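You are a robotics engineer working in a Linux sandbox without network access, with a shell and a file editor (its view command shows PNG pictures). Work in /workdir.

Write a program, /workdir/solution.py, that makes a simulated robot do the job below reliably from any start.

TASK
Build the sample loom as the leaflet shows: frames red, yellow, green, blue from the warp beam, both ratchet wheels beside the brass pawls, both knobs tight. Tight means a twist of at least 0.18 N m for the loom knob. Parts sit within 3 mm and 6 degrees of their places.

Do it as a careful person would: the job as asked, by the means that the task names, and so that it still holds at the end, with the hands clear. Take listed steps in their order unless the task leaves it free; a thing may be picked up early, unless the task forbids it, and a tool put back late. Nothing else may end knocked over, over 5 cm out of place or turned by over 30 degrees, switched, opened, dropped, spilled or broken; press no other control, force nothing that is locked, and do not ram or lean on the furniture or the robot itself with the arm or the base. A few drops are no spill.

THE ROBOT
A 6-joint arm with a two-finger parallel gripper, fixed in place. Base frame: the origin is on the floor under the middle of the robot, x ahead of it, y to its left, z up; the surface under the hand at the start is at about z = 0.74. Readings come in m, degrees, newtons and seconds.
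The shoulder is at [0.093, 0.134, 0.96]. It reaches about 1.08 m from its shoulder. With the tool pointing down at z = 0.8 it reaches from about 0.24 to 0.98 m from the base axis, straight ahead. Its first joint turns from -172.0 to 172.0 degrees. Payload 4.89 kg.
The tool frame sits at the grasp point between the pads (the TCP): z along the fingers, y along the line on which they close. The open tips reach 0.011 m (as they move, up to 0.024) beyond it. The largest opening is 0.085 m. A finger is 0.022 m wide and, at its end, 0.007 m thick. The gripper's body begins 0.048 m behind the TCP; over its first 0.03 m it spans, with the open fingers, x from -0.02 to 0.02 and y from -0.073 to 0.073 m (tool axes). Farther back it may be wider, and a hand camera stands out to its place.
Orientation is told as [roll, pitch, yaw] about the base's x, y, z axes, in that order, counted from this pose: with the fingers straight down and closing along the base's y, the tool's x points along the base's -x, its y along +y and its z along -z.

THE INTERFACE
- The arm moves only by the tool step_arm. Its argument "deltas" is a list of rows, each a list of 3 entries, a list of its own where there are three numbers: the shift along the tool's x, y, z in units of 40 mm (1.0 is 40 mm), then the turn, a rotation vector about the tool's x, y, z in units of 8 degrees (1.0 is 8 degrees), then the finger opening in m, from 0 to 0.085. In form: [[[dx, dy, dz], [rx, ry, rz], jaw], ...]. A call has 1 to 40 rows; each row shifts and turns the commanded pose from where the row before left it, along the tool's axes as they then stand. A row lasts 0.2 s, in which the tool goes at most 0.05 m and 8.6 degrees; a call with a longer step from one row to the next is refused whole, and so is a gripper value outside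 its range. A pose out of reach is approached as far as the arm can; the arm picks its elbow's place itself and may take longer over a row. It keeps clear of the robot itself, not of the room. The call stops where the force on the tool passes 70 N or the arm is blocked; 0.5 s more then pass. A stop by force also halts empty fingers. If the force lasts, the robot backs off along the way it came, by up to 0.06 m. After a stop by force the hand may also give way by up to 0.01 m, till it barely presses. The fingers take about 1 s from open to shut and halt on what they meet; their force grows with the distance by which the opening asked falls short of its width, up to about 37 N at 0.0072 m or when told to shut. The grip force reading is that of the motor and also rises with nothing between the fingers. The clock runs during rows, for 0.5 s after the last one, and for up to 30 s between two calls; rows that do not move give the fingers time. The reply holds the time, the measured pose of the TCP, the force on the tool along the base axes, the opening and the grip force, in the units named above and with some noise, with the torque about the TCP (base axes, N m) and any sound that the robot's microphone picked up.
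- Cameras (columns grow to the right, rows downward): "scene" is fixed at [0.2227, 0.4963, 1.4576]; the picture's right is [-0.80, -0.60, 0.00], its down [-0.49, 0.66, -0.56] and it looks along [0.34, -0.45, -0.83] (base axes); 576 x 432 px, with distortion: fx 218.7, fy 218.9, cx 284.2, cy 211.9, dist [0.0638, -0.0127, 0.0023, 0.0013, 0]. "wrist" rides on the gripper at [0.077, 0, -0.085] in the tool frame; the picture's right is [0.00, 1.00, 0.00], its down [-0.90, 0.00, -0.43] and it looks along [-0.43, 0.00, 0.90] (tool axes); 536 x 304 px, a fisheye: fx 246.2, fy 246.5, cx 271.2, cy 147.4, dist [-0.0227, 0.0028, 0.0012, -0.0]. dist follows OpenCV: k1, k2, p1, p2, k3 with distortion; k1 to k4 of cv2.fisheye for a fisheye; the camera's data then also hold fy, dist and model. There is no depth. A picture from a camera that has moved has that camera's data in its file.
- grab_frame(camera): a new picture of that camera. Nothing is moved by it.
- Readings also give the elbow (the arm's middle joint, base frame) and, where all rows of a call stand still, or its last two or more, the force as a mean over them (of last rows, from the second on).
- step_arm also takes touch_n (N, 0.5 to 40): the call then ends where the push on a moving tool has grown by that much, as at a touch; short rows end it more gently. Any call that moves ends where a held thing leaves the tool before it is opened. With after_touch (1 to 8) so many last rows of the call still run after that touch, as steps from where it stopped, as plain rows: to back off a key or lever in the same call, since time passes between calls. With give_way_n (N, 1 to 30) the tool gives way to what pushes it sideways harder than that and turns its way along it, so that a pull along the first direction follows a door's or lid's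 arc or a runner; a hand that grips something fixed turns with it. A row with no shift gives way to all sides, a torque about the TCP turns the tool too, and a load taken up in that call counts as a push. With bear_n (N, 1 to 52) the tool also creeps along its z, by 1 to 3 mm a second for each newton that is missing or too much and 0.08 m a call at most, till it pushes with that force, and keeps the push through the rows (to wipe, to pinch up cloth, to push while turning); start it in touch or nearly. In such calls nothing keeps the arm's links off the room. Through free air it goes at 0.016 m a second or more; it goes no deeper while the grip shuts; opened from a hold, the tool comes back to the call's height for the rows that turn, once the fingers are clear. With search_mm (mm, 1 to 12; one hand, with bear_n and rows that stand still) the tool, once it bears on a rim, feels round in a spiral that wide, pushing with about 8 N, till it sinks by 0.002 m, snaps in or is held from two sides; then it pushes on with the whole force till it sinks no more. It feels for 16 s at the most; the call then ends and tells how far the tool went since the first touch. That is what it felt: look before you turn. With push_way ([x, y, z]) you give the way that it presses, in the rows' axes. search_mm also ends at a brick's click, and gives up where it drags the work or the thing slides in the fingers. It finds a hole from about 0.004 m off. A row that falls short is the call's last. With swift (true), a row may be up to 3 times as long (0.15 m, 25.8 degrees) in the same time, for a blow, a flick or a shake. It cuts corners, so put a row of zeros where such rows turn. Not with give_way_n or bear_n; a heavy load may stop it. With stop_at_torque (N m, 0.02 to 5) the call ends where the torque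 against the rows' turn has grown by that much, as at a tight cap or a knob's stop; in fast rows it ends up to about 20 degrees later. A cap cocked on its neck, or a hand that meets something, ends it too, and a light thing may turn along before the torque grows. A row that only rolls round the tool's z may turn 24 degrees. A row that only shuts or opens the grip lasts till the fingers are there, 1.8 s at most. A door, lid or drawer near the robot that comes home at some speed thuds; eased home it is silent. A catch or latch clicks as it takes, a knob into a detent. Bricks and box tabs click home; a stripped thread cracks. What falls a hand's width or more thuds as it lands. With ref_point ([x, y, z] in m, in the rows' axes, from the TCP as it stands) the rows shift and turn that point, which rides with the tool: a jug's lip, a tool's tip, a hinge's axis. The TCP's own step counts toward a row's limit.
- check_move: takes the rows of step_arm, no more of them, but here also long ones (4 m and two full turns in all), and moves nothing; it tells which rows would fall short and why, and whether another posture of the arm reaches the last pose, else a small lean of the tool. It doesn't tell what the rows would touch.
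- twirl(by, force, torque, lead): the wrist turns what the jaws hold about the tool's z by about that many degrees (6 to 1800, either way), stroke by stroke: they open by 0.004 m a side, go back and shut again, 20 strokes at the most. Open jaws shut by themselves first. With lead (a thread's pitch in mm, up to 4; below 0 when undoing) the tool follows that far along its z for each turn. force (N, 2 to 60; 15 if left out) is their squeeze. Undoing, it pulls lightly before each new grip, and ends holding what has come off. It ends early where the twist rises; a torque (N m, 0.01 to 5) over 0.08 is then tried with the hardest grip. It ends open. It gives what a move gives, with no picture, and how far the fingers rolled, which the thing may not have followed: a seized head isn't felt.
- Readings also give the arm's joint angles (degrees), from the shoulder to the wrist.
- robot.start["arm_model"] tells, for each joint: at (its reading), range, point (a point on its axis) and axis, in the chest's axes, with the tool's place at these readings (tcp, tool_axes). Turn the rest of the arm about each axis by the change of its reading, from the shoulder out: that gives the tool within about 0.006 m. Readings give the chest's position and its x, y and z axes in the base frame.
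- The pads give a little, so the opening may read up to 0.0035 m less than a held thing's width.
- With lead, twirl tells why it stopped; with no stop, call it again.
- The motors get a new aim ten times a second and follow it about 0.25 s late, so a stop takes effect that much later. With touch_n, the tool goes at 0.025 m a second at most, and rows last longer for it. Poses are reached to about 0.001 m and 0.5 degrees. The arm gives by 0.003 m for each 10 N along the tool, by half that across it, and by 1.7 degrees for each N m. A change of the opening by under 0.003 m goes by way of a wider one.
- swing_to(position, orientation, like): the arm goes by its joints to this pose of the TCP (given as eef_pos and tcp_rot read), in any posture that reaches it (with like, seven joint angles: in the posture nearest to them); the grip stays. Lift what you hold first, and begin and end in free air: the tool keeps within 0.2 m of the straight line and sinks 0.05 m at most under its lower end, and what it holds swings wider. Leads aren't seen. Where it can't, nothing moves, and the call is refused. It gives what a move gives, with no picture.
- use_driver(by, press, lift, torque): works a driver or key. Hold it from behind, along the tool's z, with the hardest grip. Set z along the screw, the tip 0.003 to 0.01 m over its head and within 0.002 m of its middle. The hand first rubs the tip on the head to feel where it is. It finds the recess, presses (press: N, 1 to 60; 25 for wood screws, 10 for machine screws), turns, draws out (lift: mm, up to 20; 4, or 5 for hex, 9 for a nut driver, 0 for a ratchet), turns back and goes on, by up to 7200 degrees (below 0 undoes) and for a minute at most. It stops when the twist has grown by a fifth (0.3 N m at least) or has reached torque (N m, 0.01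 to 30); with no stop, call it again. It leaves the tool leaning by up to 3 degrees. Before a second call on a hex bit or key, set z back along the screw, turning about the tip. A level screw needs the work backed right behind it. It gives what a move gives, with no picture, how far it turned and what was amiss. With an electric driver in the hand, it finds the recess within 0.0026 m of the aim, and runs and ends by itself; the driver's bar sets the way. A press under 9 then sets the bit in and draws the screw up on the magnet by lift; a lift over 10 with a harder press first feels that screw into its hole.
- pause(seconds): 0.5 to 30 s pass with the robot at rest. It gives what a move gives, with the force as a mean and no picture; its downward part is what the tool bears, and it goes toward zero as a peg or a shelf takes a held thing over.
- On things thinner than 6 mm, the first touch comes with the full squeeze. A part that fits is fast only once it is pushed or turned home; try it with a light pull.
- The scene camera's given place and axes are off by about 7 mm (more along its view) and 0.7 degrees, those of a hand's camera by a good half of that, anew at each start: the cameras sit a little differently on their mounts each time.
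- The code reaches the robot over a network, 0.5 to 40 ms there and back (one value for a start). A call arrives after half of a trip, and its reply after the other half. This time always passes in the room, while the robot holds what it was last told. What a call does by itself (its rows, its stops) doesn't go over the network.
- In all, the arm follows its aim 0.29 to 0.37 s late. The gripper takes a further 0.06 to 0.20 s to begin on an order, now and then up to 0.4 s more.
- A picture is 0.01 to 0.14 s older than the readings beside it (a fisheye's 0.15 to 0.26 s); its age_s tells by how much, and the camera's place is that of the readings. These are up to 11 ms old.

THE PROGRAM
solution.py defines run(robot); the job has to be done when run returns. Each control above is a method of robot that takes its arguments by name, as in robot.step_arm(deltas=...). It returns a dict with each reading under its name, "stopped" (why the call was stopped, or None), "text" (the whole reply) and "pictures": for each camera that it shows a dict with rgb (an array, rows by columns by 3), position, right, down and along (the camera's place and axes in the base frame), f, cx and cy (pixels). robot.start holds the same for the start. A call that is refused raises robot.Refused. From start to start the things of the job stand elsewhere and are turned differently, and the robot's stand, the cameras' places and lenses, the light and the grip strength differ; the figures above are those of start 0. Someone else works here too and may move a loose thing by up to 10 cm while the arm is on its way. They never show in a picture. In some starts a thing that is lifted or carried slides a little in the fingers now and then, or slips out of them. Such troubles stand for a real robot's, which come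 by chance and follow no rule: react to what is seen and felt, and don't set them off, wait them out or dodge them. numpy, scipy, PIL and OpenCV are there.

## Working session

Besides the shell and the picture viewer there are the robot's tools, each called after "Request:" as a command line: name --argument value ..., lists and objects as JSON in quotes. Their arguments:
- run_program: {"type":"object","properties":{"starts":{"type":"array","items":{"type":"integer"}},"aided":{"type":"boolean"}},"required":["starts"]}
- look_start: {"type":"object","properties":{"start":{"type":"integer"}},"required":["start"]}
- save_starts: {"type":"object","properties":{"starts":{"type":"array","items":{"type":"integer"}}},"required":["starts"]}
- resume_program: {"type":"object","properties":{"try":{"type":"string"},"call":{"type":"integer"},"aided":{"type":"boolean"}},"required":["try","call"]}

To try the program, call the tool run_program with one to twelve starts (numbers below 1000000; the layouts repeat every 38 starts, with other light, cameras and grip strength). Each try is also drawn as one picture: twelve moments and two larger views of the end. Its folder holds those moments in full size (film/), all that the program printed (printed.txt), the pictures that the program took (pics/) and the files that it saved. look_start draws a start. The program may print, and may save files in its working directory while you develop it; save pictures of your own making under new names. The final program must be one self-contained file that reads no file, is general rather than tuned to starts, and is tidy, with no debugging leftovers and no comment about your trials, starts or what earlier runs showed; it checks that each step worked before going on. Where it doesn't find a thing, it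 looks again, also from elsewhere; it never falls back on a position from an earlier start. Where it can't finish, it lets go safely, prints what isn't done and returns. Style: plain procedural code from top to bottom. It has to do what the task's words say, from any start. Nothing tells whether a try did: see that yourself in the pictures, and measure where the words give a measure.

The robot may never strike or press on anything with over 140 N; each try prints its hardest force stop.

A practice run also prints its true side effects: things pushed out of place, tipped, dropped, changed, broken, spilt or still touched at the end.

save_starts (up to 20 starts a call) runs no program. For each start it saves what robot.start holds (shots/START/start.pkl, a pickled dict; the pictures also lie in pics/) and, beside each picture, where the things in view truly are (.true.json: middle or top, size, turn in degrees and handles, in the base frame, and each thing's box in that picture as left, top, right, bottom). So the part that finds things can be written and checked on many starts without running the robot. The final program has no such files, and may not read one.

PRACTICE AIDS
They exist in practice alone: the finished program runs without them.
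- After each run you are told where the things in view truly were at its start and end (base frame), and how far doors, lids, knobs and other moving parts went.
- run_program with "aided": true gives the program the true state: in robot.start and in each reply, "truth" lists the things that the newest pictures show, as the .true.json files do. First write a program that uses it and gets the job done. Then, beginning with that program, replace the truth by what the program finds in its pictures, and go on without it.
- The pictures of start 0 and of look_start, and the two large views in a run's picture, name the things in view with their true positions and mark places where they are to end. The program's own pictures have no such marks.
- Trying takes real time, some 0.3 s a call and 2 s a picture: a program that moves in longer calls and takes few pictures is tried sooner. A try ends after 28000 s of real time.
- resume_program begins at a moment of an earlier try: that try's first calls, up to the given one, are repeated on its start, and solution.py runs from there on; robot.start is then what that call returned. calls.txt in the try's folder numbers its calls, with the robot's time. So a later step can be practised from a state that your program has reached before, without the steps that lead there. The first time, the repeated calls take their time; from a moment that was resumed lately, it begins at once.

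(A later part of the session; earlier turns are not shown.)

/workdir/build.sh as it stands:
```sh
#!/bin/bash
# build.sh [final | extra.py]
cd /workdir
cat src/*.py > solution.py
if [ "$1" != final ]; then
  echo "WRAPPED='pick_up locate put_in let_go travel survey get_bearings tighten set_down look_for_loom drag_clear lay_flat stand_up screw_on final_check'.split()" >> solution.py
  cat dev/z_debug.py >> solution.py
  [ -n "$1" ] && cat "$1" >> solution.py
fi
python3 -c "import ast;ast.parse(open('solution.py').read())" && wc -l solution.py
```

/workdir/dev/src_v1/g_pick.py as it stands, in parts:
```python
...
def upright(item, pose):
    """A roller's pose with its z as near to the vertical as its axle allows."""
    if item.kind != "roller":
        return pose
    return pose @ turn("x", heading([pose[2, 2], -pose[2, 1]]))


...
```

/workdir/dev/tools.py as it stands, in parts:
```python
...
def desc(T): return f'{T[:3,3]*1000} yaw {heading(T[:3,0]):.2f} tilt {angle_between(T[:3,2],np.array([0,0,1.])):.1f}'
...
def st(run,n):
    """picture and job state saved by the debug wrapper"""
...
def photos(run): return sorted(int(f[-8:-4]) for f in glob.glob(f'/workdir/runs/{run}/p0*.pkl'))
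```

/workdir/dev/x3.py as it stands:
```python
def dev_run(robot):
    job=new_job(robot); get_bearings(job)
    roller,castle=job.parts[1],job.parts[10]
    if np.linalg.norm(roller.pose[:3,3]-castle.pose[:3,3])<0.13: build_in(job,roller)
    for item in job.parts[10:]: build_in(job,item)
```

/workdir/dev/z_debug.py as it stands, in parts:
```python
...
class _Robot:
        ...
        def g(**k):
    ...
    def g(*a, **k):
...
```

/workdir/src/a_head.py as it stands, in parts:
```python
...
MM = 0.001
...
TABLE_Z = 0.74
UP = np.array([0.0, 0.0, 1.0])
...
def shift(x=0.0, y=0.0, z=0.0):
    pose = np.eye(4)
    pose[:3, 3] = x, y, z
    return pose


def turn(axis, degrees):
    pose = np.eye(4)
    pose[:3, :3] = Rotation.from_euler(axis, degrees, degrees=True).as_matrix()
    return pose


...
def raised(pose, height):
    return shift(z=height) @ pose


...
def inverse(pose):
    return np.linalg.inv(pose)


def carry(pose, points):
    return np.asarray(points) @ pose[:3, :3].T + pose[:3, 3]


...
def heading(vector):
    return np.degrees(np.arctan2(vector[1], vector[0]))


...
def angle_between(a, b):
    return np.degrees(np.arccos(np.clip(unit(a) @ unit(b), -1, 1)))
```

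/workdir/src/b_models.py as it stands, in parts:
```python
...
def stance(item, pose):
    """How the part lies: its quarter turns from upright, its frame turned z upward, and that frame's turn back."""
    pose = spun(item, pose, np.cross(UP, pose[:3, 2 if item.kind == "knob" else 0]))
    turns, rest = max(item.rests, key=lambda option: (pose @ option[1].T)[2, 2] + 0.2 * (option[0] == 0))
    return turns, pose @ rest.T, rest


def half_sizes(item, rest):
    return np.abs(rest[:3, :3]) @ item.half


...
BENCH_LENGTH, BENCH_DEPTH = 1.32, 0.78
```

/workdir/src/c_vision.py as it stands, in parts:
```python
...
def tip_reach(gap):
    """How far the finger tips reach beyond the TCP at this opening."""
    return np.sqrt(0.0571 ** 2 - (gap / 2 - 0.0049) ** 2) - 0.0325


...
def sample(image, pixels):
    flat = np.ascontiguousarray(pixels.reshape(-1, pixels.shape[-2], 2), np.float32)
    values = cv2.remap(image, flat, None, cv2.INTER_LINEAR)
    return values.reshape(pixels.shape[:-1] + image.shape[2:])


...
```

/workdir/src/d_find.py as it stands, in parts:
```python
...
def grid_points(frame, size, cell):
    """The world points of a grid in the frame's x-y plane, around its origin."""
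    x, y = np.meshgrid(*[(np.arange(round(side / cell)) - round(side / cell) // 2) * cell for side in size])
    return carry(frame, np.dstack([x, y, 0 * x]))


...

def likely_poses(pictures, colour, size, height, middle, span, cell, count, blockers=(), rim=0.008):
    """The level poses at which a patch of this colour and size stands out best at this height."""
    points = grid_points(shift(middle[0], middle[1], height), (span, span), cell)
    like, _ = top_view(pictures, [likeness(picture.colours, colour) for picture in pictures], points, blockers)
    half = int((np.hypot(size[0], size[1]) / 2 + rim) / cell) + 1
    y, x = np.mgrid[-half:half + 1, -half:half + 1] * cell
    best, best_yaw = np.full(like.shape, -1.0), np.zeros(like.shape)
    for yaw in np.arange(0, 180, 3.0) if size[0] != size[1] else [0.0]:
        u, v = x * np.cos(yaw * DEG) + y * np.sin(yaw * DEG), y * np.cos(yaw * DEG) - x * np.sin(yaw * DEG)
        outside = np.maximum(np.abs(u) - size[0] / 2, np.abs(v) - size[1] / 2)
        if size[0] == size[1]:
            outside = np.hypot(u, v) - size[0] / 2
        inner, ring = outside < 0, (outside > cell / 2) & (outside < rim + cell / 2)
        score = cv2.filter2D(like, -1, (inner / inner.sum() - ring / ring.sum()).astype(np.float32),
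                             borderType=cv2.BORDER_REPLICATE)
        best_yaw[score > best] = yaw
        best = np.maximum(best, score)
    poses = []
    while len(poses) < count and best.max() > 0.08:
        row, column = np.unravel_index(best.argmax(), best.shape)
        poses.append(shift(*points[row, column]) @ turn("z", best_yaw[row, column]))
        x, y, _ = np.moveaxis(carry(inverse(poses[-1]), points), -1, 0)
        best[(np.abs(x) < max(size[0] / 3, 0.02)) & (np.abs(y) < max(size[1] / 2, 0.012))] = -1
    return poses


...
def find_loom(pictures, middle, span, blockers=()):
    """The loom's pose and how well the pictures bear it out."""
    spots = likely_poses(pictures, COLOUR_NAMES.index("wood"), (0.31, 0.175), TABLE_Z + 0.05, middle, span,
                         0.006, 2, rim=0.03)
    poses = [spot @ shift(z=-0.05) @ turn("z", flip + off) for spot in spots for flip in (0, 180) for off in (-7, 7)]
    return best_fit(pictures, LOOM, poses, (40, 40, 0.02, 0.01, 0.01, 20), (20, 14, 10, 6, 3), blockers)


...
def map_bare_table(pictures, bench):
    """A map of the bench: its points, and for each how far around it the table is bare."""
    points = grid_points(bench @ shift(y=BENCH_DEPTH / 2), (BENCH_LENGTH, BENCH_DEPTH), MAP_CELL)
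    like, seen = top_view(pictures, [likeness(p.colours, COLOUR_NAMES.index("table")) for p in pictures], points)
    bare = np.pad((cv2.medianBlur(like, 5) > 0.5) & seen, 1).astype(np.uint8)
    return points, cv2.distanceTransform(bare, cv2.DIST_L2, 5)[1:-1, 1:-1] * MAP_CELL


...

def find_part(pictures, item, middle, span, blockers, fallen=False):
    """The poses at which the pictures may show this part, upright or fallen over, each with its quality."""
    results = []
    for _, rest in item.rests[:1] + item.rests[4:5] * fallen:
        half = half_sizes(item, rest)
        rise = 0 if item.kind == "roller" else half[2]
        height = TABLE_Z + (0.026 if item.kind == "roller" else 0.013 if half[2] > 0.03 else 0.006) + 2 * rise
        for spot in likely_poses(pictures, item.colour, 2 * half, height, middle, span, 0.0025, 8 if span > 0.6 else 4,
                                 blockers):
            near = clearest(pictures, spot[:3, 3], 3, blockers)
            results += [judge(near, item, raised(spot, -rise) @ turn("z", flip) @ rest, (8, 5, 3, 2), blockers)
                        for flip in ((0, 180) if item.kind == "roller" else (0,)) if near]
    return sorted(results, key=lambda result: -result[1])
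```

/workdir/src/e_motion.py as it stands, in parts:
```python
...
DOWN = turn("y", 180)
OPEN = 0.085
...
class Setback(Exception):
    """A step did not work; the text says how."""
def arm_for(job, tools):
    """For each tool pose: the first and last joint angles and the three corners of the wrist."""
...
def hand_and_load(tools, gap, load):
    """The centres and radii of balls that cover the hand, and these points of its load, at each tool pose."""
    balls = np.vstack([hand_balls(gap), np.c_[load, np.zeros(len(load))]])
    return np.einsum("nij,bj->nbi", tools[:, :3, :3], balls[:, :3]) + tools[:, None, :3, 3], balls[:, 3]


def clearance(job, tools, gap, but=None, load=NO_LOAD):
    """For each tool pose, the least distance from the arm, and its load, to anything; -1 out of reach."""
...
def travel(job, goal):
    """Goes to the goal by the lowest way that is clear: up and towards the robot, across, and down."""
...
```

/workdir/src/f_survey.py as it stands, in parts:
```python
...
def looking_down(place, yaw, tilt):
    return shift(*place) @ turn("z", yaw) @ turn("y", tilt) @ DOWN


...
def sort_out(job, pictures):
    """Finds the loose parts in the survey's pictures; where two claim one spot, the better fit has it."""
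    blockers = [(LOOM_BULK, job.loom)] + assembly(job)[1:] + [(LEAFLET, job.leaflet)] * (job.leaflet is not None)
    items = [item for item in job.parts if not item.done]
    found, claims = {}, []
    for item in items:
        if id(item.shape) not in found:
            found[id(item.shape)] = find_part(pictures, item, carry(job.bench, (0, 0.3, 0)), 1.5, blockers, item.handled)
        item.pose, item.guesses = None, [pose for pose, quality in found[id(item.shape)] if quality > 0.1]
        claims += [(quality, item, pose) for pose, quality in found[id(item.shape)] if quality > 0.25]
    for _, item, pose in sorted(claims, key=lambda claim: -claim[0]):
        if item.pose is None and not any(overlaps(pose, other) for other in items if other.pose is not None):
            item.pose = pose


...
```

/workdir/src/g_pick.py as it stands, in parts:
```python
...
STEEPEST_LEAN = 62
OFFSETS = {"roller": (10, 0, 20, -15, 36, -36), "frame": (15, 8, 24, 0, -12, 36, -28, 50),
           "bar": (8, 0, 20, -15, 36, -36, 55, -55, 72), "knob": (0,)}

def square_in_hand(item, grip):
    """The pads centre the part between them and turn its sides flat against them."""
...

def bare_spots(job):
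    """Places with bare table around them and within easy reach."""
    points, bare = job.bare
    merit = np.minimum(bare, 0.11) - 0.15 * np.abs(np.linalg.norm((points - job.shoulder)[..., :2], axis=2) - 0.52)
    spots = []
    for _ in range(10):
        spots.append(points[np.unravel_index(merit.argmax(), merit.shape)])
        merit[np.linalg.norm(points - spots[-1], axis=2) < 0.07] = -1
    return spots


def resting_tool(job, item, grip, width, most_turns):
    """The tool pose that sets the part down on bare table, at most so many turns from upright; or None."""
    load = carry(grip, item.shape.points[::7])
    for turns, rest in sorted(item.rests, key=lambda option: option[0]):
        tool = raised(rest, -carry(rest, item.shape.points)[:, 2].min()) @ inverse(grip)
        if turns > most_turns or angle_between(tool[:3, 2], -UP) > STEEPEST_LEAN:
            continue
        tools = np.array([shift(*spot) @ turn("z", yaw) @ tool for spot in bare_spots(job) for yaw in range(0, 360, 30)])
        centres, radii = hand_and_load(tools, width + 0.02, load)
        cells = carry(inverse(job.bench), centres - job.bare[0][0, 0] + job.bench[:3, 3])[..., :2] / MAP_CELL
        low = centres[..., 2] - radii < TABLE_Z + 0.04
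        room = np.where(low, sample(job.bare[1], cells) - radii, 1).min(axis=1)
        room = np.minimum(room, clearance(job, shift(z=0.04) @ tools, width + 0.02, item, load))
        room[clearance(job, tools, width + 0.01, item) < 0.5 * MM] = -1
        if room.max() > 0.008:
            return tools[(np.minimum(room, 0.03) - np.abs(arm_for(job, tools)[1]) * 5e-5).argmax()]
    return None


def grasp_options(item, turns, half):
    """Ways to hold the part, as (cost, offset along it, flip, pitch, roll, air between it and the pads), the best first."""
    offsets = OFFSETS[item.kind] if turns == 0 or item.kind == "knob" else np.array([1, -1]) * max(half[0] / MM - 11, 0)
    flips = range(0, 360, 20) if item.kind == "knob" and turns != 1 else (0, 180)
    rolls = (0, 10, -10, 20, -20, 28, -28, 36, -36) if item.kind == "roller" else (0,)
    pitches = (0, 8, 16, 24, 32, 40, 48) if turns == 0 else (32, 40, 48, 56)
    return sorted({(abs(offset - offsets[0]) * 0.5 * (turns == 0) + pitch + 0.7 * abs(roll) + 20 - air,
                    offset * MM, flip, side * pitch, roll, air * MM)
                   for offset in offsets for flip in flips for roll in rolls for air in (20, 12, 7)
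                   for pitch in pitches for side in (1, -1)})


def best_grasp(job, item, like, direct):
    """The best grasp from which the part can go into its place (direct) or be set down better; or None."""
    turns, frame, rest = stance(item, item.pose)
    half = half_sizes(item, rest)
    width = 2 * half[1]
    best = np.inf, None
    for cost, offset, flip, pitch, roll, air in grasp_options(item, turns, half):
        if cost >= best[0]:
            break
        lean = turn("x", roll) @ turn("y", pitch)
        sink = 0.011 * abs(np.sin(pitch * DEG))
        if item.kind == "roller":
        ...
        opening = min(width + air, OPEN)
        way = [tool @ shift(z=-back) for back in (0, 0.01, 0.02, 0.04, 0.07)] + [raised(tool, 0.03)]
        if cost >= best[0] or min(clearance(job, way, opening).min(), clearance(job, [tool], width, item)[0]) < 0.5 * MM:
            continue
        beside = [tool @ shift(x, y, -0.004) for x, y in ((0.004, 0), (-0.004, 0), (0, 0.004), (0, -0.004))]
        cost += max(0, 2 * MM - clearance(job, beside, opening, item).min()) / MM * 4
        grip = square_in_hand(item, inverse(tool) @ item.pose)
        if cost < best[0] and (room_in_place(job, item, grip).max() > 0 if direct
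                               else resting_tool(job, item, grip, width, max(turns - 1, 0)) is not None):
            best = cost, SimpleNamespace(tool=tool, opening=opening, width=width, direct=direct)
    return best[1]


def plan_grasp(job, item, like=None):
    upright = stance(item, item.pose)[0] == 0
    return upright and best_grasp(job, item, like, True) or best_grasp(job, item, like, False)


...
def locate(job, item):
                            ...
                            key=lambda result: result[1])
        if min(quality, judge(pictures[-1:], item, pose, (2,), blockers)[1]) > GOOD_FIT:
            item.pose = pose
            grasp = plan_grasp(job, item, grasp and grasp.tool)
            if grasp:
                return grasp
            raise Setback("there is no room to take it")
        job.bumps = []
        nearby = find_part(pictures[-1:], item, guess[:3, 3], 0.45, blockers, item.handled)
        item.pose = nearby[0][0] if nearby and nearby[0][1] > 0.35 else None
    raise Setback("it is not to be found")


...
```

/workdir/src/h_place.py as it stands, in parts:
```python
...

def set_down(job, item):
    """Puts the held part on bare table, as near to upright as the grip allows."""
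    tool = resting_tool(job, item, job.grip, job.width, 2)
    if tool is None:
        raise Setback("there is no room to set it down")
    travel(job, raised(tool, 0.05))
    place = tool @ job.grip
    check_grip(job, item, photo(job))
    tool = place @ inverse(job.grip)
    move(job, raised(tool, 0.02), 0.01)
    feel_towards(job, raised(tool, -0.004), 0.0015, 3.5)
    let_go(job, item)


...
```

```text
0.34 [ 259.75 -431.13  750.65] yaw 95.78 tilt 37.1
  second knob [ 261.5  -430.88  753.71] yaw -53.41 tilt 90.4 1 None 0.8
  second knob [ 261.5  -430.88  749.  ] yaw 0.00 tilt 180.0 2 (array([  2.2 ,  12.49,  19.57, -27.84, -23.36, -97.1 ]), False) 4.1
  second knob [ 323.12 -889.33  753.63] yaw -174.30 tilt 90.0 1 None 0.7
  red heddle frame [ 261.5  -430.88  744.  ] yaw 0.00 tilt 90.0 2 (array([60.64,  0.  , 14.96,  0.  , 32.  ,  0.  ]), False) 0.8
  red heddle frame [871.96 100.56 805.  ] yaw 96.28 tilt 90.0 1 (array([ 15.97,   0.  ,  68.86,  -0.  , -32.  ,   0.  ]), False) 0.3
  red heddle frame [ 323.12 -889.33  780.  ] yaw 30.00 tilt 0.0 0 (array([ 25.  ,  -0.  ,  45.47,  37.42,  -0.  , 176.07]), True) 1.1
  back cross beam [ 261.5  -430.88  751.  ] yaw 40.00 tilt 90.0 2 (array([87.96, -0.  , 18.06, -0.  , 32.  ,  0.  ]), False) 0.4
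  back cross beam [871.96 100.56 826.  ] yaw 96.28 tilt 90.0 1 (array([-15.6 ,   0.  ,  87.59,  -0.  , -40.  ,  -0.  ]), False) 0.8
  back cross beam [ 323.12 -889.33  749.05] yaw 30.00 tilt 0.0 0 (array([ 14.69,  -0.  ,  19.81,  25.05,  -0.  , 178.25]), True) 0.3
sort 75.23745465278625
warp beam [ 388.44 -579.42  772.37] yaw -43.73 tilt 0.8 (array([-10.  ,   0.  ,  12.43,  -0.  ,  -0.  ,  -0.  ]), True) 0.1
take-up roller [ 228.52 -774.38  765.4 ] yaw -55.68 tilt 13.9 (array([-10. ,   0. ,  13.7,  -0. ,  -0. ,  -0. ]), True) 0.1
red heddle frame [ 762.78 -245.46  795.33] yaw 135.27 tilt 0.7 (array([ 15.  ,  -0.  ,  47.59,   0.  ,  -0.  , 180.  ]), True) 0.1
yellow heddle frame [ 855.64 -152.99  795.57] yaw 135.46 tilt 0.2 (array([-15.  ,   0.  ,  47.59,  -0.  ,  -0.  ,  -0.  ]), True) 0.0
green heddle frame [ 732.87 -276.77  794.  ] yaw 135.08 tilt 0.0 (array([ 15.  ,  -0.  ,  47.59,   0.  ,   0.  , 180.  ]), True) 0.1
blue heddle frame [ 825.56 -184.39  794.92] yaw 135.31 tilt 0.5 (array([ 15.  ,   0.  ,  47.59,   0.  ,  -0.  , 180.  ]), True) 0.1
reed [ 793.69 -214.92  786.88] yaw 135.45 tilt 0.1 (array([ 15.  ,   0.  ,  39.59,   0.  ,  -0.  , 180.  ]), True) 0.1
reed rail [ 300.09 -672.85  754.81] yaw 136.28 tilt 0.5 (array([  8.  ,  -0.  ,  18.82,   0.  ,  -0.  , 180.  ]), True) 0.1
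back cross beam [641.13 -69.4  757.15] yaw 13.49 tilt 0.0 (array([-8.  ,  0.  , 17.72, -0.  , -0.  ,  0.  ]), True) 0.1
front cross beam [ 711.35 -130.02  756.27] yaw 45.12 tilt 0.3 (array([ 84.86,   0.  ,  19.86,  49.61,  -0.  , 173.03]), True) 11.8
castle board [ 177.92 -772.9   750.12] yaw 59.96 tilt 4.3 (array([-8. ,  0. , 17.4, -0. , -0. ,  0. ]), True) 0.0
first knob [ 272.2  -512.57  756.63] yaw -50.46 tilt 0.0 (array([-0.  ,  0.  , 19.93,  0.  , -0.  , 40.  ]), True) 0.1
second knob [  84.21 -601.42  747.24] yaw -94.81 tilt 0.0 (array([ 0.  ,  0.  , 19.93,  0.  , -0.  , 60.  ]), True) 0.1
5.133254051208496
0.82 [  85.28 -601.79  751.72] yaw 136.78 tilt 42.9
0.81 [  85.3  -601.69  751.71] yaw 138.64 tilt 42.4
0.55 [  84.26 -602.26  752.52] yaw 106.44 tilt 39.9
0.54 [  82.85 -602.03  751.78] yaw 48.73 tilt 52.1
0.49 [  84.9  -599.68  750.79] yaw -128.97 tilt 41.8
0.45 [  83.06 -600.09  751.66] yaw -35.43 tilt 36.2
  second knob [  85.28 -601.79  751.72] yaw 136.78 tilt 42.9 0 (array([  0.  ,   0.  ,  19.93,   0.  ,  -0.  , 180.  ]), True) 0.1
  second knob [  85.28 -601.79  749.  ] yaw 0.00 tilt 180.0 2 (array([  11.78,    9.89,   18.85,  -48.37,  -17.6 , -132.89]), False) 9.2
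  second knob [ 592.16 -599.16  753.63] yaw 46.16 tilt 90.0 1 None 1.2
  red heddle frame [  85.28 -601.79  744.  ] yaw 0.00 tilt 90.0 2 (array([60.64,  0.  , 14.96,  0.  , 32.  ,  0.  ]), False) 0.5
  red heddle frame [847.78  62.29 805.  ] yaw 96.28 tilt 90.0 1 (array([-42.03,   0.  ,  68.86,  -0.  , -32.  ,   0.  ]), False) 0.8
  red heddle frame [ 456.94 -259.53  780.  ] yaw 30.00 tilt 0.0 0 (array([-15.  ,   0.  ,  47.59,   0.  ,  -0.  ,   0.  ]), True) 0.1
  back cross beam [  85.28 -601.79  751.  ] yaw 40.00 tilt 90.0 2 (array([87.96,  0.  , 18.06, -0.  , 32.  ,  0.  ]), False) 0.4
  back cross beam [847.78  62.29 826.  ] yaw 96.28 tilt 90.0 1 (array([-18.04,   0.  ,  85.24,   0.  , -48.  ,   0.  ]), False) 2.1
  back cross beam [ 456.94 -259.53  749.05] yaw 30.00 tilt 0.0 0 (array([  8.  ,   0.  ,  17.72,   0.  ,  -0.  , 180.  ]), True) 0.1
```

```bash
cd /workdir; python3 - <<'E'
def sub(f,a,b):
    s=open(f).read(); assert s.count(a)==1,(f,a,s.count(a)); open(f,'w').write(s.replace(a,b))
f='src/d_find.py'
sub(f,'''def likely_poses(pictures, colour, size, height, middle, span, cell, count, blockers=(), rim=0.008):
    """The level poses at which a patch of this colour and size stands out best at this height."""
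    points = grid_points(shift(middle[0], middle[1], height), (span, span), cell)
''','''def likely_poses(pictures, colour, size, frame, span, cell, count, blockers=(), rim=0.008):
    """The poses in the frame's level plane at which a patch of this colour and size stands out best."""
    points = grid_points(frame, span, cell)
''')
sub(f,'''@ turn("z", best_yaw[row, column]))''','''@ turn("z", heading(frame[:3, 0]) + best_yaw[row, column]))''')
sub(f,'''(0.31, 0.175), TABLE_Z + 0.05, middle, span,
                         0.006, 2, rim=0.03)''','''(0.31, 0.175), shift(*middle[:2], TABLE_Z + 0.05),
                         (span, span), 0.006, 2, rim=0.03)''')
sub(f,'''def find_part(pictures, item, middle, span, blockers, fallen=False):
    """The poses at which the pictures may show this part, upright or fallen over, each with its quality."""
    results = []
    for _, rest in item.rests[:1] + item.rests[4:5] * fallen:''','''def find_part(pictures, item, bench, blockers, around=None):
    """The poses at which the pictures may show this part, each with its quality, the best first.

    The search covers the bench, or its piece around a point. A part that was handled may have fallen over.
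    """
    low, high = np.array([-BENCH_LENGTH / 2, -0.02]), np.array([BENCH_LENGTH / 2, BENCH_DEPTH])
    if around is not None:
        middle = np.clip(carry(inverse(bench), around)[:2], low, high)
        low, high = np.maximum(low, middle - 0.22), np.minimum(high, middle + 0.22)
    results = []
    for _, rest in item.rests[:1] + item.rests[4:5] * item.handled:''')
sub(f,'''        height = TABLE_Z + (0.026 if item.kind == "roller" else 0.013 if half[2] > 0.03 else 0.006) + 2 * rise
        for spot in likely_poses(pictures, item.colour, 2 * half, height, middle, span, 0.0025, 8 if span > 0.6 else 4,
                                 blockers):''','''        height = (0.026 if item.kind == "roller" else 0.013 if half[2] > 0.03 else 0.006) + 2 * rise
        for spot in likely_poses(pictures, item.colour, 2 * half, bench @ shift(*(low + high) / 2, height), high - low,
                                 0.0025, 7 if around is None else 4, blockers):''')
sub('src/f_survey.py','find_part(pictures, item, carry(job.bench, (0, 0.3, 0)), 1.5, blockers, item.handled)','find_part(pictures, item, job.bench, blockers)')
sub('src/g_pick.py','find_part(pictures[-1:], item, guess[:3, 3], 0.45, blockers, item.handled)','find_part(pictures[-1:], item, job.bench, blockers, guess[:3, 3])')
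f='src/g_pick.py'
sub(f,'''merit = np.minimum(bare, 0.11) - 0.15 * np.abs(np.linalg.norm((points - job.shoulder)[..., :2], axis=2) - 0.52)
    spots = []
    for _ in range(10):''','''merit = np.minimum(bare, 0.09) - 0.15 * strain(job, points)
    spots = []
    for _ in range(12):''')
sub(f,'def bare_spots(job):','''def strain(job, points):
    """How far these points are from the distance at which the arm works best."""
    return np.abs(np.linalg.norm((points - job.shoulder)[..., :2], axis=-1) - 0.52)


def bare_spots(job):''')
sub(f,'''            return tools[(np.minimum(room, 0.03) - np.abs(arm_for(job, tools)[1]) * 5e-5).argmax()]''','''            merit = np.minimum(room, 0.03) - 0.08 * strain(job, tools[:, :3, 3]) - np.abs(arm_for(job, tools)[1]) * 3e-5
            return tools[np.where(room > 0.008, merit, -1).argmax()]''')
E
cat > /tmp/k.py <<'E'
exec(open('/workdir/dev/tools.py').read())
import cProfile,pstats
run='012_start4'
ph=photos(run); p,job=st(run,ph[-1]); ps=[st(run,n)[0] for n in ph[5:12]]
job.bare=map_bare_table(ps,job.bench); cProfile.run('sort_out(job,ps)','/tmp/prof'); pstats.Stats('/tmp/prof').sort_stats('cumtime').print_stats(14)
print(desc(job.parts[6].pose))
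k=job.parts[12]; k.pose=shift(.2615,-.4309,.7537)@turn('z',-53)@turn('y',90)
turns,frame,rest=stance(k,k.pose); print(turns,frame,half_sizes(k,rest))
for flip in (0,180):
  for pitch in (32,48,56,-32,-48,-56):
    tool=frame@turn('z',flip)@shift(0,0,-.004)@turn('y',pitch)@DOWN@shift(z=-tip_reach(.0273)); grip=square_in_hand(k,inverse(tool)@k.pose)
    print(flip,pitch,clearance(job,[tool],.047)*1000,angle_between((inverse(grip))[:3,2],-UP),resting_tool(job,k,grip,.0273,0) is not None)
E
OMP_NUM_THREADS=1 python3 /tmp/k.py | cut -c1-130 | grep -v '^$'
```

```text
Mon Dec 21 17:59:48 2026    /tmp/prof
         3272959 function calls in 59.792 seconds
   Ordered by: cumulative time
   List reduced from 198 to 14 due to restriction <14>
   ncalls  tottime  percall  cumtime  percall filename:lineno(function)
        1    0.000    0.000   60.898   60.898 {built-in method builtins.exec}
        1    0.000    0.000   60.898   60.898 <string>:1(<module>)
        1    0.000    0.000   60.898   60.898 <string>:919(sort_out)
       11    0.020    0.002   60.893    5.536 <string>:635(find_part)
       89    0.015    0.000   34.276    0.385 <string>:616(judge)
      149    1.193    0.008   32.546    0.218 <string>:425(fit)
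       11    1.353    0.123   24.061    2.187 <string>:501(likely_poses)
      601   14.811    0.025   14.811    0.025 {filter2D}
     1552    1.282    0.001   11.211    0.007 <string>:367(visible_edges)
     1552    1.605    0.001    9.958    0.006 <string>:393(match_edges)
    59289    7.092    0.000    7.092    0.000 <string>:247(to_pixels)
    43456    0.502    0.000    6.033    0.000 <string>:421(misfit)
       11    0.589    0.054    5.563    0.506 <string>:490(top_view)
     4915    4.025    0.001    5.184    0.001 <string>:327(cast)
[ 839.18 -190.32  787.38] yaw -44.70 tilt 0.8
1 [[ 0.6   0.8   0.    0.26]
 [-0.8   0.6   0.   -0.43]
 [ 0.   -0.    1.    0.75]
 [ 0.    0.    0.    1.  ]] [0.01 0.01 0.01]
0 32 [7.25] 58.000000000071616 False
0 48 [4.57] 42.000000000127265 True
0 56 [3.26] 34.00000000016989 True
0 -32 [-1000.] 121.99999999992836 False
0 -48 [-1000.] 137.99999999987276 False
0 -56 [-1000.] 145.99999999983012 False
180 32 [-1000.] 121.99999999992835 False
180 48 [-1000.] 137.99999999987273 False
180 56 [-1000.] 145.9999999998301 False
180 -32 [7.25] 58.000000000071594 True
180 -48 [-0.54] 42.000000000127244 True
180 -56 [-1000.] 34.00000000016989 True
```

```bash
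cd /workdir; cat > /tmp/k.py <<'E'
exec(open('/workdir/dev/tools.py').read())
for run,c in (('012_start4',(.2615,-.4309)),('012_start5',(.085,-.6))):
    ph=photos(run); p,job=st(run,ph[-1]); ps=[st(run,n)[0] for n in ph[5:12]]
    job.bare=map_bare_table(ps,job.bench); k=job.parts[12]
    for it in job.parts[:11]: it.done=True
    for it,pose in [(k,shift(*c,.7537)@turn('z',y)@turn('y',90)) for y in (-53,30,120,200)]+[(k,shift(*c,.749)@turn('x',180))]:
      it.pose=pose
      for i in range(4):
        t0=time.time(); g=plan_grasp(job,it); print(' '*i,it.name,desc(it.pose),stance(it,it.pose)[0],g and (round(angle_between(g.tool[:3,2],-UP)),g.direct),round(time.time()-t0,1))
        if not g or g.direct: break
        grip=square_in_hand(it,inverse(g.tool)@it.pose); it.pose=resting_tool(job,it,grip,g.width,2)@grip
        turns,frame,rest=stance(it,it.pose); it.pose=frame@rest if turns else frame
      it.pose=None
E
OMP_NUM_THREADS=1 python3 /tmp/k.py; ./build.sh dev/x3.py
```

```text
 second knob [ 261.5 -430.9  753.7] yaw -53.00 tilt 90.0 1 (32, False) 0.4
  second knob [  37.48 -671.5   749.05] yaw 180.00 tilt 0.0 0 (8, False) 9.0
   second knob [ 105.36 -648.88  749.05] yaw 90.00 tilt 0.0 0 (0, True) 0.4
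 second knob [ 261.5 -430.9  753.7] yaw 30.00 tilt 90.0 1 (32, False) 0.5
  second knob [  37.48 -671.5   749.05] yaw 180.00 tilt 0.0 0 (8, False) 8.7
   second knob [ 105.36 -648.88  749.05] yaw 90.00 tilt 0.0 0 (0, True) 0.5
 second knob [ 261.5 -430.9  753.7] yaw 120.00 tilt 90.0 1 None 0.5
 second knob [ 261.5 -430.9  753.7] yaw -160.00 tilt 90.0 1 (32, False) 0.5
  second knob [  37.48 -671.5   749.05] yaw 180.00 tilt 0.0 0 (8, False) 8.7
   second knob [ 105.36 -648.88  749.05] yaw 90.00 tilt 0.0 0 (0, True) 0.5
 second knob [ 261.5 -430.9  749. ] yaw 0.00 tilt 180.0 2 (32, False) 4.5
  second knob [  37.48 -671.5   753.63] yaw 149.68 tilt 90.0 1 None 0.5
 second knob [  85.  -600.   753.7] yaw -53.00 tilt 90.0 1 None 0.5
 second knob [  85.  -600.   753.7] yaw 30.00 tilt 90.0 1 None 0.5
 second knob [  85.  -600.   753.7] yaw 120.00 tilt 90.0 1 None 0.5
 second knob [  85.  -600.   753.7] yaw -160.00 tilt 90.0 1 None 0.6
 second knob [  85. -600.  749.] yaw 0.00 tilt 180.0 2 (40, False) 1.2
  second knob [ 519.22 -225.69  753.65] yaw -150.00 tilt 90.0 1 None 1.1
1378 solution.py
```

```bash
cd /workdir; python3 - <<'E'
def sub(f,a,b):
    s=open(f).read(); assert s.count(a)==1,(f,a,s.count(a)); open(f,'w').write(s.replace(a,b))
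def between(f,a,b,new):
    s=open(f).read(); i=s.index(a); j=s.index(b,i) if b else len(s); open(f,'w').write(s[:i]+new+s[j:])
f='src/g_pick.py'
between(f,'def bare_spots','def grasp_options','''def bare_spots(job):
    """Places with bare table around them, within easy reach and with room for the arm above them."""
    points, bare = job.bare
    merit = np.minimum(bare, 0.09) - 0.15 * strain(job, points)
    spots = []
    for _ in range(16):
        spots.append(points[np.unravel_index(merit.argmax(), merit.shape)])
        merit[np.linalg.norm(points - spots[-1], axis=2) < 0.07] = -1
    room = clearance(job, [looking_down(spot + 0.2 * UP, heading(spot), 0) for spot in spots], OPEN)
    return np.array(spots)[room > min(0.03, room.max() - MM)]


def resting_tools(job, item, grip, width, most_turns):
    """Tool poses that set the part down on bare table, at most so many turns from upright, the best first."""
    load, options = carry(grip, item.shape.points[::7]), []
    for turns, rest in item.rests:
        tool = raised(rest, -carry(rest, item.shape.points)[:, 2].min()) @ inverse(grip)
        if turns > most_turns or angle_between(tool[:3, 2], -UP) > STEEPEST_LEAN:
            continue
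        tools = np.array([shift(*spot) @ turn("z", yaw) @ tool for spot in bare_spots(job) for yaw in range(0, 360, 30)])
        centres, radii = hand_and_load(tools, width + 0.02, load)
        cells = (centres - job.bare[0][0, 0]) @ job.bench[:3, :2] / MAP_CELL
        low = centres[..., 2] - radii < TABLE_Z + 0.04
        room = np.where(low, sample(job.bare[1], cells) - radii, 1).min(axis=1)
        room = np.minimum(room, clearance(job, shift(z=0.04) @ tools, width + 0.02, item, load))
        fine = (room > 0.008) & (clearance(job, tools, width + 0.01, item) > 0.5 * MM)
        cost = turns - np.minimum(room, 0.03) + 0.08 * strain(job, tools[:, :3, 3]) + 3e-5 * np.abs(arm_for(job, tools)[1])
        options += zip(cost[fine], tools[fine])
    return [tool for _, tool in sorted(options, key=lambda option: option[0])]


''')
sub(f,'''def grasp_options(item, turns, half):''','''def grasp_options(item, turns, half, turning):''')
sub(f,'''    offsets = OFFSETS[item.kind] if turns == 0 or item.kind == "knob" else np.array([1, -1]) * max(half[0] / MM - 11, 0)
''','''    ends = max(half[0] / MM - 11, 0) * (item.kind != "knob")
    offsets = (ends, -ends) if turning else [offset for offset in OFFSETS[item.kind] if abs(offset) <= ends]
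''')
sub(f,'''    pitches = (0, 8, 16, 24, 32, 40, 48) if turns == 0 else (32, 40, 48, 56)
    return sorted({(abs(offset - offsets[0]) * 0.5 * (turns == 0) + pitch''','''    pitches = (32, 40, 48, 56) if turning else (0, 8, 16, 24, 32, 40, 48)
    return sorted({(abs(offset - offsets[0]) * 0.5 * (not turning) + pitch''')
sub(f,'"bar": (8, 0, 20, -15, 36, -36, 55, -55, 72)','"bar": (8, 0, 20, -15, 36, -36, 55, -55, 72)')
sub(f,'''def best_grasp(job, item, like, direct):
    """The best grasp from which the part can go into its place (direct) or be set down better; or None."""
    turns, frame, rest = stance(item, item.pose)
''','''def best_grasp(job, item, progress, like=None):
    """The best grasp of the part, or None.

    With progress, it takes an upright part straight into its place and brings any other a turn nearer to upright.
    Without, it serves to lay the part somewhere else.
    """
    turns, frame, rest = stance(item, item.pose)
    direct = progress and turns == 0
''')
sub(f,'grasp_options(item, turns, half):\n        if cost','grasp_options(item, turns, half, progress and turns > 0):\n        if cost')
sub(f,'''else resting_tool(job, item, grip, width, max(turns - 1, 0)) is not None):''','''else resting_tools(job, item, grip, width, turns - progress)):''')
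sub(f,'''    upright = stance(item, item.pose)[0] == 0
    return upright and best_grasp(job, item, like, True) or best_grasp(job, item, like, False)''','''    return best_grasp(job, item, True, like) or best_grasp(job, item, False, like)''')
f='src/h_place.py'
between(f,'def set_down','    travel(job, raised(tool, 0.05))','''def best_resting_tool(job, item):
    """The tool pose for setting the held part down, if possible so that it can be taken well from there."""
    tools = resting_tools(job, item, job.grip, job.width, 2)
    if not tools:
        raise Setback("there is no room to set it down")
    for tool in tools[:40:3]:
        item.pose = tool @ job.grip
        if best_grasp(job, item, True):
            return tool
    return tools[0]


def set_down(job, item):
    """Puts the held part on bare table, as near to upright as the grip allows."""
    tool = best_resting_tool(job, item)
''')
sub('/tmp/k.py','it.pose=resting_tool(job,it,grip,g.width,2)@grip','job.grip=grip; job.width=g.width; t0=time.time(); it.pose=best_resting_tool(job,it)@grip; print("     t",round(time.time()-t0,1),end="")')
E
OMP_NUM_THREADS=1 python3 /tmp/k.py; ./build.sh dev/x3.py
```

```text
 second knob [ 261.5 -430.9  753.7] yaw -53.00 tilt 90.0 1 (32, False) 0.6
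     t 0.7  second knob [ 546.58 -739.45  749.05] yaw 155.77 tilt 0.0 0 (0, True) 0.3
 second knob [ 261.5 -430.9  753.7] yaw 30.00 tilt 90.0 1 (32, False) 0.6
     t 0.9  second knob [ 546.58 -739.45  749.05] yaw 127.65 tilt 0.0 0 (0, True) 0.4
 second knob [ 261.5 -430.9  753.7] yaw 120.00 tilt 90.0 1 (0, False) 1.0
     t 1.7  second knob [ 557.97 -139.82  753.65] yaw 90.00 tilt 90.0 1 (32, False) 0.6
     t 0.9   second knob [ 546.58 -739.45  749.05] yaw 22.02 tilt 0.0 0 (0, True) 0.2
 second knob [ 261.5 -430.9  753.7] yaw -160.00 tilt 90.0 1 (32, False) 1.0
     t 1.1  second knob [ 546.58 -739.45  749.05] yaw 21.32 tilt 0.0 0 (0, True) 0.1
 second knob [ 261.5 -430.9  749. ] yaw 0.00 tilt 180.0 2 (32, False) 5.8
     t 1.0  second knob [ 170.41 -680.    753.63] yaw -59.02 tilt 90.0 1 (32, False) 0.5
     t 0.6   second knob [ 546.58 -739.45  749.05] yaw -10.83 tilt 0.0 0 (0, True) 0.1
 second knob [  85.  -600.   753.7] yaw -53.00 tilt 90.0 1 None 1.5
 second knob [  85.  -600.   753.7] yaw 30.00 tilt 90.0 1 None 1.4
 second knob [  85.  -600.   753.7] yaw 120.00 tilt 90.0 1 None 1.3
 second knob [  85.  -600.   753.7] yaw -160.00 tilt 90.0 1 None 1.3
 second knob [  85. -600.  749.] yaw 0.00 tilt 180.0 2 (40, False) 1.3
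     t 4.7  second knob [819.49  62.33 753.65] yaw 120.00 tilt 90.0 1 (40, False) 1.8
     t 1.1   second knob [ 456.94 -259.53  749.05] yaw -173.40 tilt 0.0 0 (0, True) 0.5
1393 solution.py
```

```bash
cd /workdir; sed -i 's/k=job.parts\[12\]$/k=job.parts[12]; job.parts[11].pose=None/; s/((.012_start4.,(.2615,-.4309)),/(/; s/(.085,-.6))):/(.085,-.6)),):/' /tmp/k.py; OMP_NUM_THREADS=1 python3 /tmp/k.py
```

```text
 second knob [  85.  -600.   753.7] yaw -53.00 tilt 90.0 1 (40, False) 2.2
     t 1.0  second knob [ 456.94 -259.53  749.05] yaw -131.67 tilt 0.0 0 (0, True) 0.4
 second knob [  85.  -600.   753.7] yaw 30.00 tilt 90.0 1 (40, False) 1.7
     t 0.8  second knob [ 456.94 -259.53  749.05] yaw -62.47 tilt 0.0 0 (0, True) 0.3
 second knob [  85.  -600.   753.7] yaw 120.00 tilt 90.0 1 (40, False) 2.0
     t 0.9  second knob [ 456.94 -259.53  749.05] yaw 13.84 tilt 0.0 0 (0, True) 0.2
 second knob [  85.  -600.   753.7] yaw -160.00 tilt 90.0 1 (0, False) 1.2
     t 5.7  second knob [ 315.31 -389.41  753.65] yaw 180.00 tilt 90.0 1 (40, False) 1.8
     t 0.9   second knob [ 456.94 -259.53  749.05] yaw -21.94 tilt 0.0 0 (0, True) 0.2
 second knob [  85. -600.  749.] yaw 0.00 tilt 180.0 2 (32, False) 4.6
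     t 7.2  second knob [935.33 -19.88 749.05] yaw -126.27 tilt 180.0 2 (32, False) 2.8
     t 4.4   second knob [935.33 -19.88 749.05] yaw 29.00 tilt 180.0 2 (32, False) 0.6
     t 6.3    second knob [935.33 -19.88 749.05] yaw -87.50 tilt 180.0 2 (32, False) 2.7
     t 4.5
```

Request:
run_program --starts '[7,3,4,5]' --aided true

```text
start 7: the program ran to its end; ended at 586 s after 137 calls; force stops 0; side effects: none; picture: runs/015_start7/film.png
truly, at the start (base frame, m): loom frame middle [0.57, -0.456, 0.808], turned -19.0 degrees; red heddle frame middle [0.764, -0.317, 0.793], turned -135.0 degrees; yellow heddle frame middle [0.858, -0.224, 0.793], turned -135.0 degrees; green heddle frame middle [0.733, -0.349, 0.793], turned -135.0 degrees; blue heddle frame middle [0.827, -0.255, 0.793], turned -135.0 degrees; reed middle [0.795, -0.286, 0.785], turned -135.0 degrees; warp beam middle [0.423, -0.646, 0.773], turned -134.0 degrees; take-up roller middle [0.188, -0.766, 0.761], turned -13.0 degrees; cross beam middle [0.711, -0.202, 0.758], turned -45.0 degrees; cross beam middle [0.668, -0.159, 0.758], turned -45.0 degrees; reed rail middle [0.274, -0.655, 0.757], turned 56.0 degrees; castle board middle [0.289, -0.789, 0.755], turned -134.0 degrees; loom knob middle [0.201, -0.535, 0.749], turned -171.0 degrees; loom knob middle [0.111, -0.621, 0.749], turned 160.0 degrees; beam board middle [0.324, -0.687, 0.76], turned -134.0 degrees
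truly, at the end (base frame, m): loom frame middle [0.569, -0.456, 0.808], turned -19.0 degrees; red heddle frame middle [0.764, -0.317, 0.793], turned -135.0 degrees; yellow heddle frame middle [0.858, -0.224, 0.793], turned -135.0 degrees; green heddle frame middle [0.733, -0.349, 0.793], turned -135.0 degrees; blue heddle frame middle [0.827, -0.255, 0.793], turned -135.0 degrees; reed middle [0.795, -0.286, 0.785], turned -135.0 degrees; warp beam middle [0.423, -0.646, 0.773], turned -134.0 degrees; take-up roller middle [0.666, -0.489, 0.785], turned -19.0 degrees; cross beam middle [0.711, -0.202, 0.758], turned -45.0 degrees; cross beam middle [0.668, -0.159, 0.758], turned -45.0 degrees; reed rail middle [0.274, -0.655, 0.757], turned 56.0 degrees; castle board middle [0.557, -0.449, 0.864], turned -19.0 degrees; loom knob middle [0.58, -0.379, 0.879], turned -106.0 degrees; loom knob middle [0.532, -0.519, 0.879], turned 11.0 degrees; beam board middle [0.324, -0.687, 0.76], turned -134.0 degrees; loom leaflet middle [0.767, -0.737, 0.873], turned -130.0 degrees

start 3: the program ran to its end; ended at 412 s after 114 calls; force stops 0; side effects: none; picture: runs/015_start3/film.png
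truly, at the start (base frame, m): loom frame middle [0.548, -0.308, 0.808], turned -34.0 degrees; red heddle frame middle [0.8, -0.141, 0.793], turned -135.0 degrees; yellow heddle frame middle [0.893, -0.047, 0.793], turned -135.0 degrees; green heddle frame middle [0.769, -0.172, 0.793], turned -135.0 degrees; blue heddle frame middle [0.862, -0.078, 0.793], turned -135.0 degrees; reed middle [0.831, -0.11, 0.785], turned -135.0 degrees; warp beam middle [0.449, -0.475, 0.773], turned -138.0 degrees; take-up roller middle [0.202, -0.62, 0.758], turned 172.0 degrees; cross beam middle [0.746, -0.025, 0.758], turned -45.0 degrees; cross beam middle [0.66, 0.072, 0.749], turned -39.0 degrees; reed rail middle [0.355, -0.562, 0.757], turned -138.0 degrees; castle board middle [0.305, -0.607, 0.755], turned -138.0 degrees; loom knob middle [0.267, -0.4, 0.758], turned 121.0 degrees; loom knob middle [0.117, -0.535, 0.749], turned 55.0 degrees; shaft board middle [0.781, -0.06, 0.756], turned -135.0 degrees
truly, at the end (base frame, m): loom frame middle [0.548, -0.308, 0.808], turned -34.0 degrees; red heddle frame middle [0.8, -0.141, 0.793], turned -135.0 degrees; yellow heddle frame middle [0.893, -0.047, 0.793], turned -135.0 degrees; green heddle frame middle [0.769, -0.172, 0.793], turned -135.0 degrees; blue heddle frame middle [0.862, -0.078, 0.793], turned -135.0 degrees; reed middle [0.831, -0.11, 0.785], turned -135.0 degrees; warp beam middle [0.449, -0.475, 0.773], turned -138.0 degrees; take-up roller middle [0.633, -0.366, 0.785], turned -34.0 degrees; cross beam middle [0.746, -0.025, 0.758], turned -45.0 degrees; cross beam middle [0.66, 0.072, 0.749], turned -39.0 degrees; reed rail middle [0.355, -0.562, 0.757], turned -138.0 degrees; castle board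 middle [0.537, -0.298, 0.864], turned -34.0 degrees; loom knob middle [0.267, -0.4, 0.758], turned 121.0 degrees; loom knob middle [0.116, -0.536, 0.749], turned 49.0 degrees; beam board middle [0.347, -0.508, 0.76], turned -138.0 degrees
first knob: it slipped out of the fingers
first knob: there is no room to take it
first knob: there is no room to take it
first knob: there is no room to take it
first knob: there is no room to take it
first knob: there is no room to take it
first knob: there is no room to take it
first knob: there is no room to take it
                       ~~~~~~~~^^^^^^^^^^
  File "solution.py", line 1305, in build_in
    raise Setback(f"the {item.name} could not be put in")
<run_path>.Setback: the first knob could not be put in

start 4: the program ran to its end; ended at 443 s after 131 calls; force stops 0; side effects: loom knob is still touched; picture: runs/015_start4/film.png
truly, at the start (base frame, m): loom frame middle [0.566, -0.363, 0.808], turned -57.0 degrees; red heddle frame middle [0.81, -0.222, 0.793], turned -135.0 degrees; yellow heddle frame middle [0.904, -0.129, 0.793], turned -135.0 degrees; green heddle frame middle [0.779, -0.253, 0.793], turned -135.0 degrees; blue heddle frame middle [0.872, -0.16, 0.793], turned -135.0 degrees; reed middle [0.841, -0.191, 0.785], turned -135.0 degrees; warp beam middle [0.452, -0.555, 0.773], turned -139.0 degrees; take-up roller middle [0.238, -0.728, 0.767], turned -60.0 degrees; cross beam middle [0.757, -0.106, 0.758], turned -45.0 degrees; cross beam middle [0.699, -0.051, 0.758], turned -69.0 degrees; reed rail middle [0.357, -0.641, 0.757], turned -139.0 degrees; castle board middle [0.306, -0.685, 0.755], turned -139.0 degrees; loom knob middle [0.261, -0.432, 0.754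], turned 36.0 degrees; loom knob middle [0.208, -0.608, 0.758], turned -162.0 degrees; shaft board middle [0.792, -0.141, 0.756], turned -135.0 degrees
truly, at the end (base frame, m): loom frame middle [0.566, -0.363, 0.808], turned -57.0 degrees; red heddle frame middle [0.81, -0.222, 0.793], turned -135.0 degrees; yellow heddle frame middle [0.904, -0.129, 0.793], turned -135.0 degrees; green heddle frame middle [0.779, -0.253, 0.793], turned -135.0 degrees; blue heddle frame middle [0.872, -0.16, 0.793], turned -135.0 degrees; reed middle [0.841, -0.191, 0.785], turned -135.0 degrees; warp beam middle [0.452, -0.555, 0.773], turned -139.0 degrees; take-up roller middle [0.623, -0.448, 0.785], turned -57.0 degrees; cross beam middle [0.757, -0.106, 0.758], turned -45.0 degrees; cross beam middle [0.699, -0.051, 0.758], turned -69.0 degrees; reed rail middle [0.357, -0.641, 0.757], turned -139.0 degrees; castle board middle [0.561, -0.349, 0.864], turned -57.0 degrees; loom knob middle [0.191, -0.568, 0.905], turned -49.0 degrees; loom knob middle [0.622, -0.309, 0.879], turned 128.0 degrees; beam board middle [0.35, -0.588, 0.76], turned -139.0 degrees
           ~~~~~~~~~~~~^^
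Refused: row 1 steps farther than a row can; nothing moved

start 5: the program ran to its end; ended at 413 s after 170 calls; force stops 0; side effects: none; picture: runs/015_start5/film.png
truly, at the start (base frame, m): loom frame middle [0.535, -0.399, 0.808], turned 15.0 degrees; red heddle frame middle [0.764, -0.247, 0.793], turned -135.0 degrees; yellow heddle frame middle [0.858, -0.154, 0.793], turned -135.0 degrees; green heddle frame middle [0.733, -0.278, 0.793], turned -135.0 degrees; blue heddle frame middle [0.827, -0.185, 0.793], turned -135.0 degrees; reed middle [0.795, -0.216, 0.785], turned -135.0 degrees; warp beam middle [0.387, -0.579, 0.773], turned -134.0 degrees; take-up roller middle [0.227, -0.771, 0.769], turned -145.0 degrees; cross beam middle [0.711, -0.131, 0.758], turned -45.0 degrees; cross beam middle [0.641, -0.07, 0.758], turned 103.0 degrees; reed rail middle [0.3, -0.673, 0.757], turned -134.0 degrees; castle board middle [0.178, -0.771, 0.752], turned 150.0 degrees; loom knob middle [0.272, -0.513, 0.758], turned -143.0 degrees; loom knob middle [0.085, -0.602, 0.752], turned 160.0 degrees; beam board middle [0.288, -0.62, 0.76], turned -134.0 degrees
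truly, at the end (base frame, m): loom frame middle [0.535, -0.399, 0.808], turned 15.0 degrees; red heddle frame middle [0.764, -0.247, 0.793], turned -135.0 degrees; yellow heddle frame middle [0.858, -0.154, 0.793], turned -135.0 degrees; green heddle frame middle [0.733, -0.278, 0.793], turned -135.0 degrees; blue heddle frame middle [0.827, -0.185, 0.793], turned -135.0 degrees; reed middle [0.795, -0.216, 0.785], turned -135.0 degrees; warp beam middle [0.387, -0.579, 0.773], turned -134.0 degrees; take-up roller middle [0.634, -0.373, 0.785], turned 15.0 degrees; cross beam middle [0.711, -0.131, 0.758], turned -45.0 degrees; cross beam middle [0.641, -0.07, 0.758], turned 103.0 degrees; reed rail middle [0.3, -0.673, 0.757], turned -134.0 degrees; castle board middle [0.52, -0.4, 0.864], turned -166.0 degrees; loom knob middle [0.272, -0.513, 0.758], turned -143.0 degrees; loom knob middle [0.085, -0.602, 0.752], turned 160.0 degrees; beam board middle [0.288, -0.62, 0.76], turned -134.0 degrees
first knob: the fingers did not shut on it as planned
first knob: the fingers did not shut on it as planned
first knob: the fingers did not shut on it as planned
first knob: the fingers did not shut on it as planned
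first knob: the fingers did not shut on it as planned
first knob: there is no room to take it
first knob: there is no room to take it
first knob: there is no room to take it
                       ~~~~~~~~^^^^^^^^^^
  File "solution.py", line 1305, in build_in
    raise Setback(f"the {item.name} could not be put in")
<run_path>.Setback: the first knob could not be put in
```

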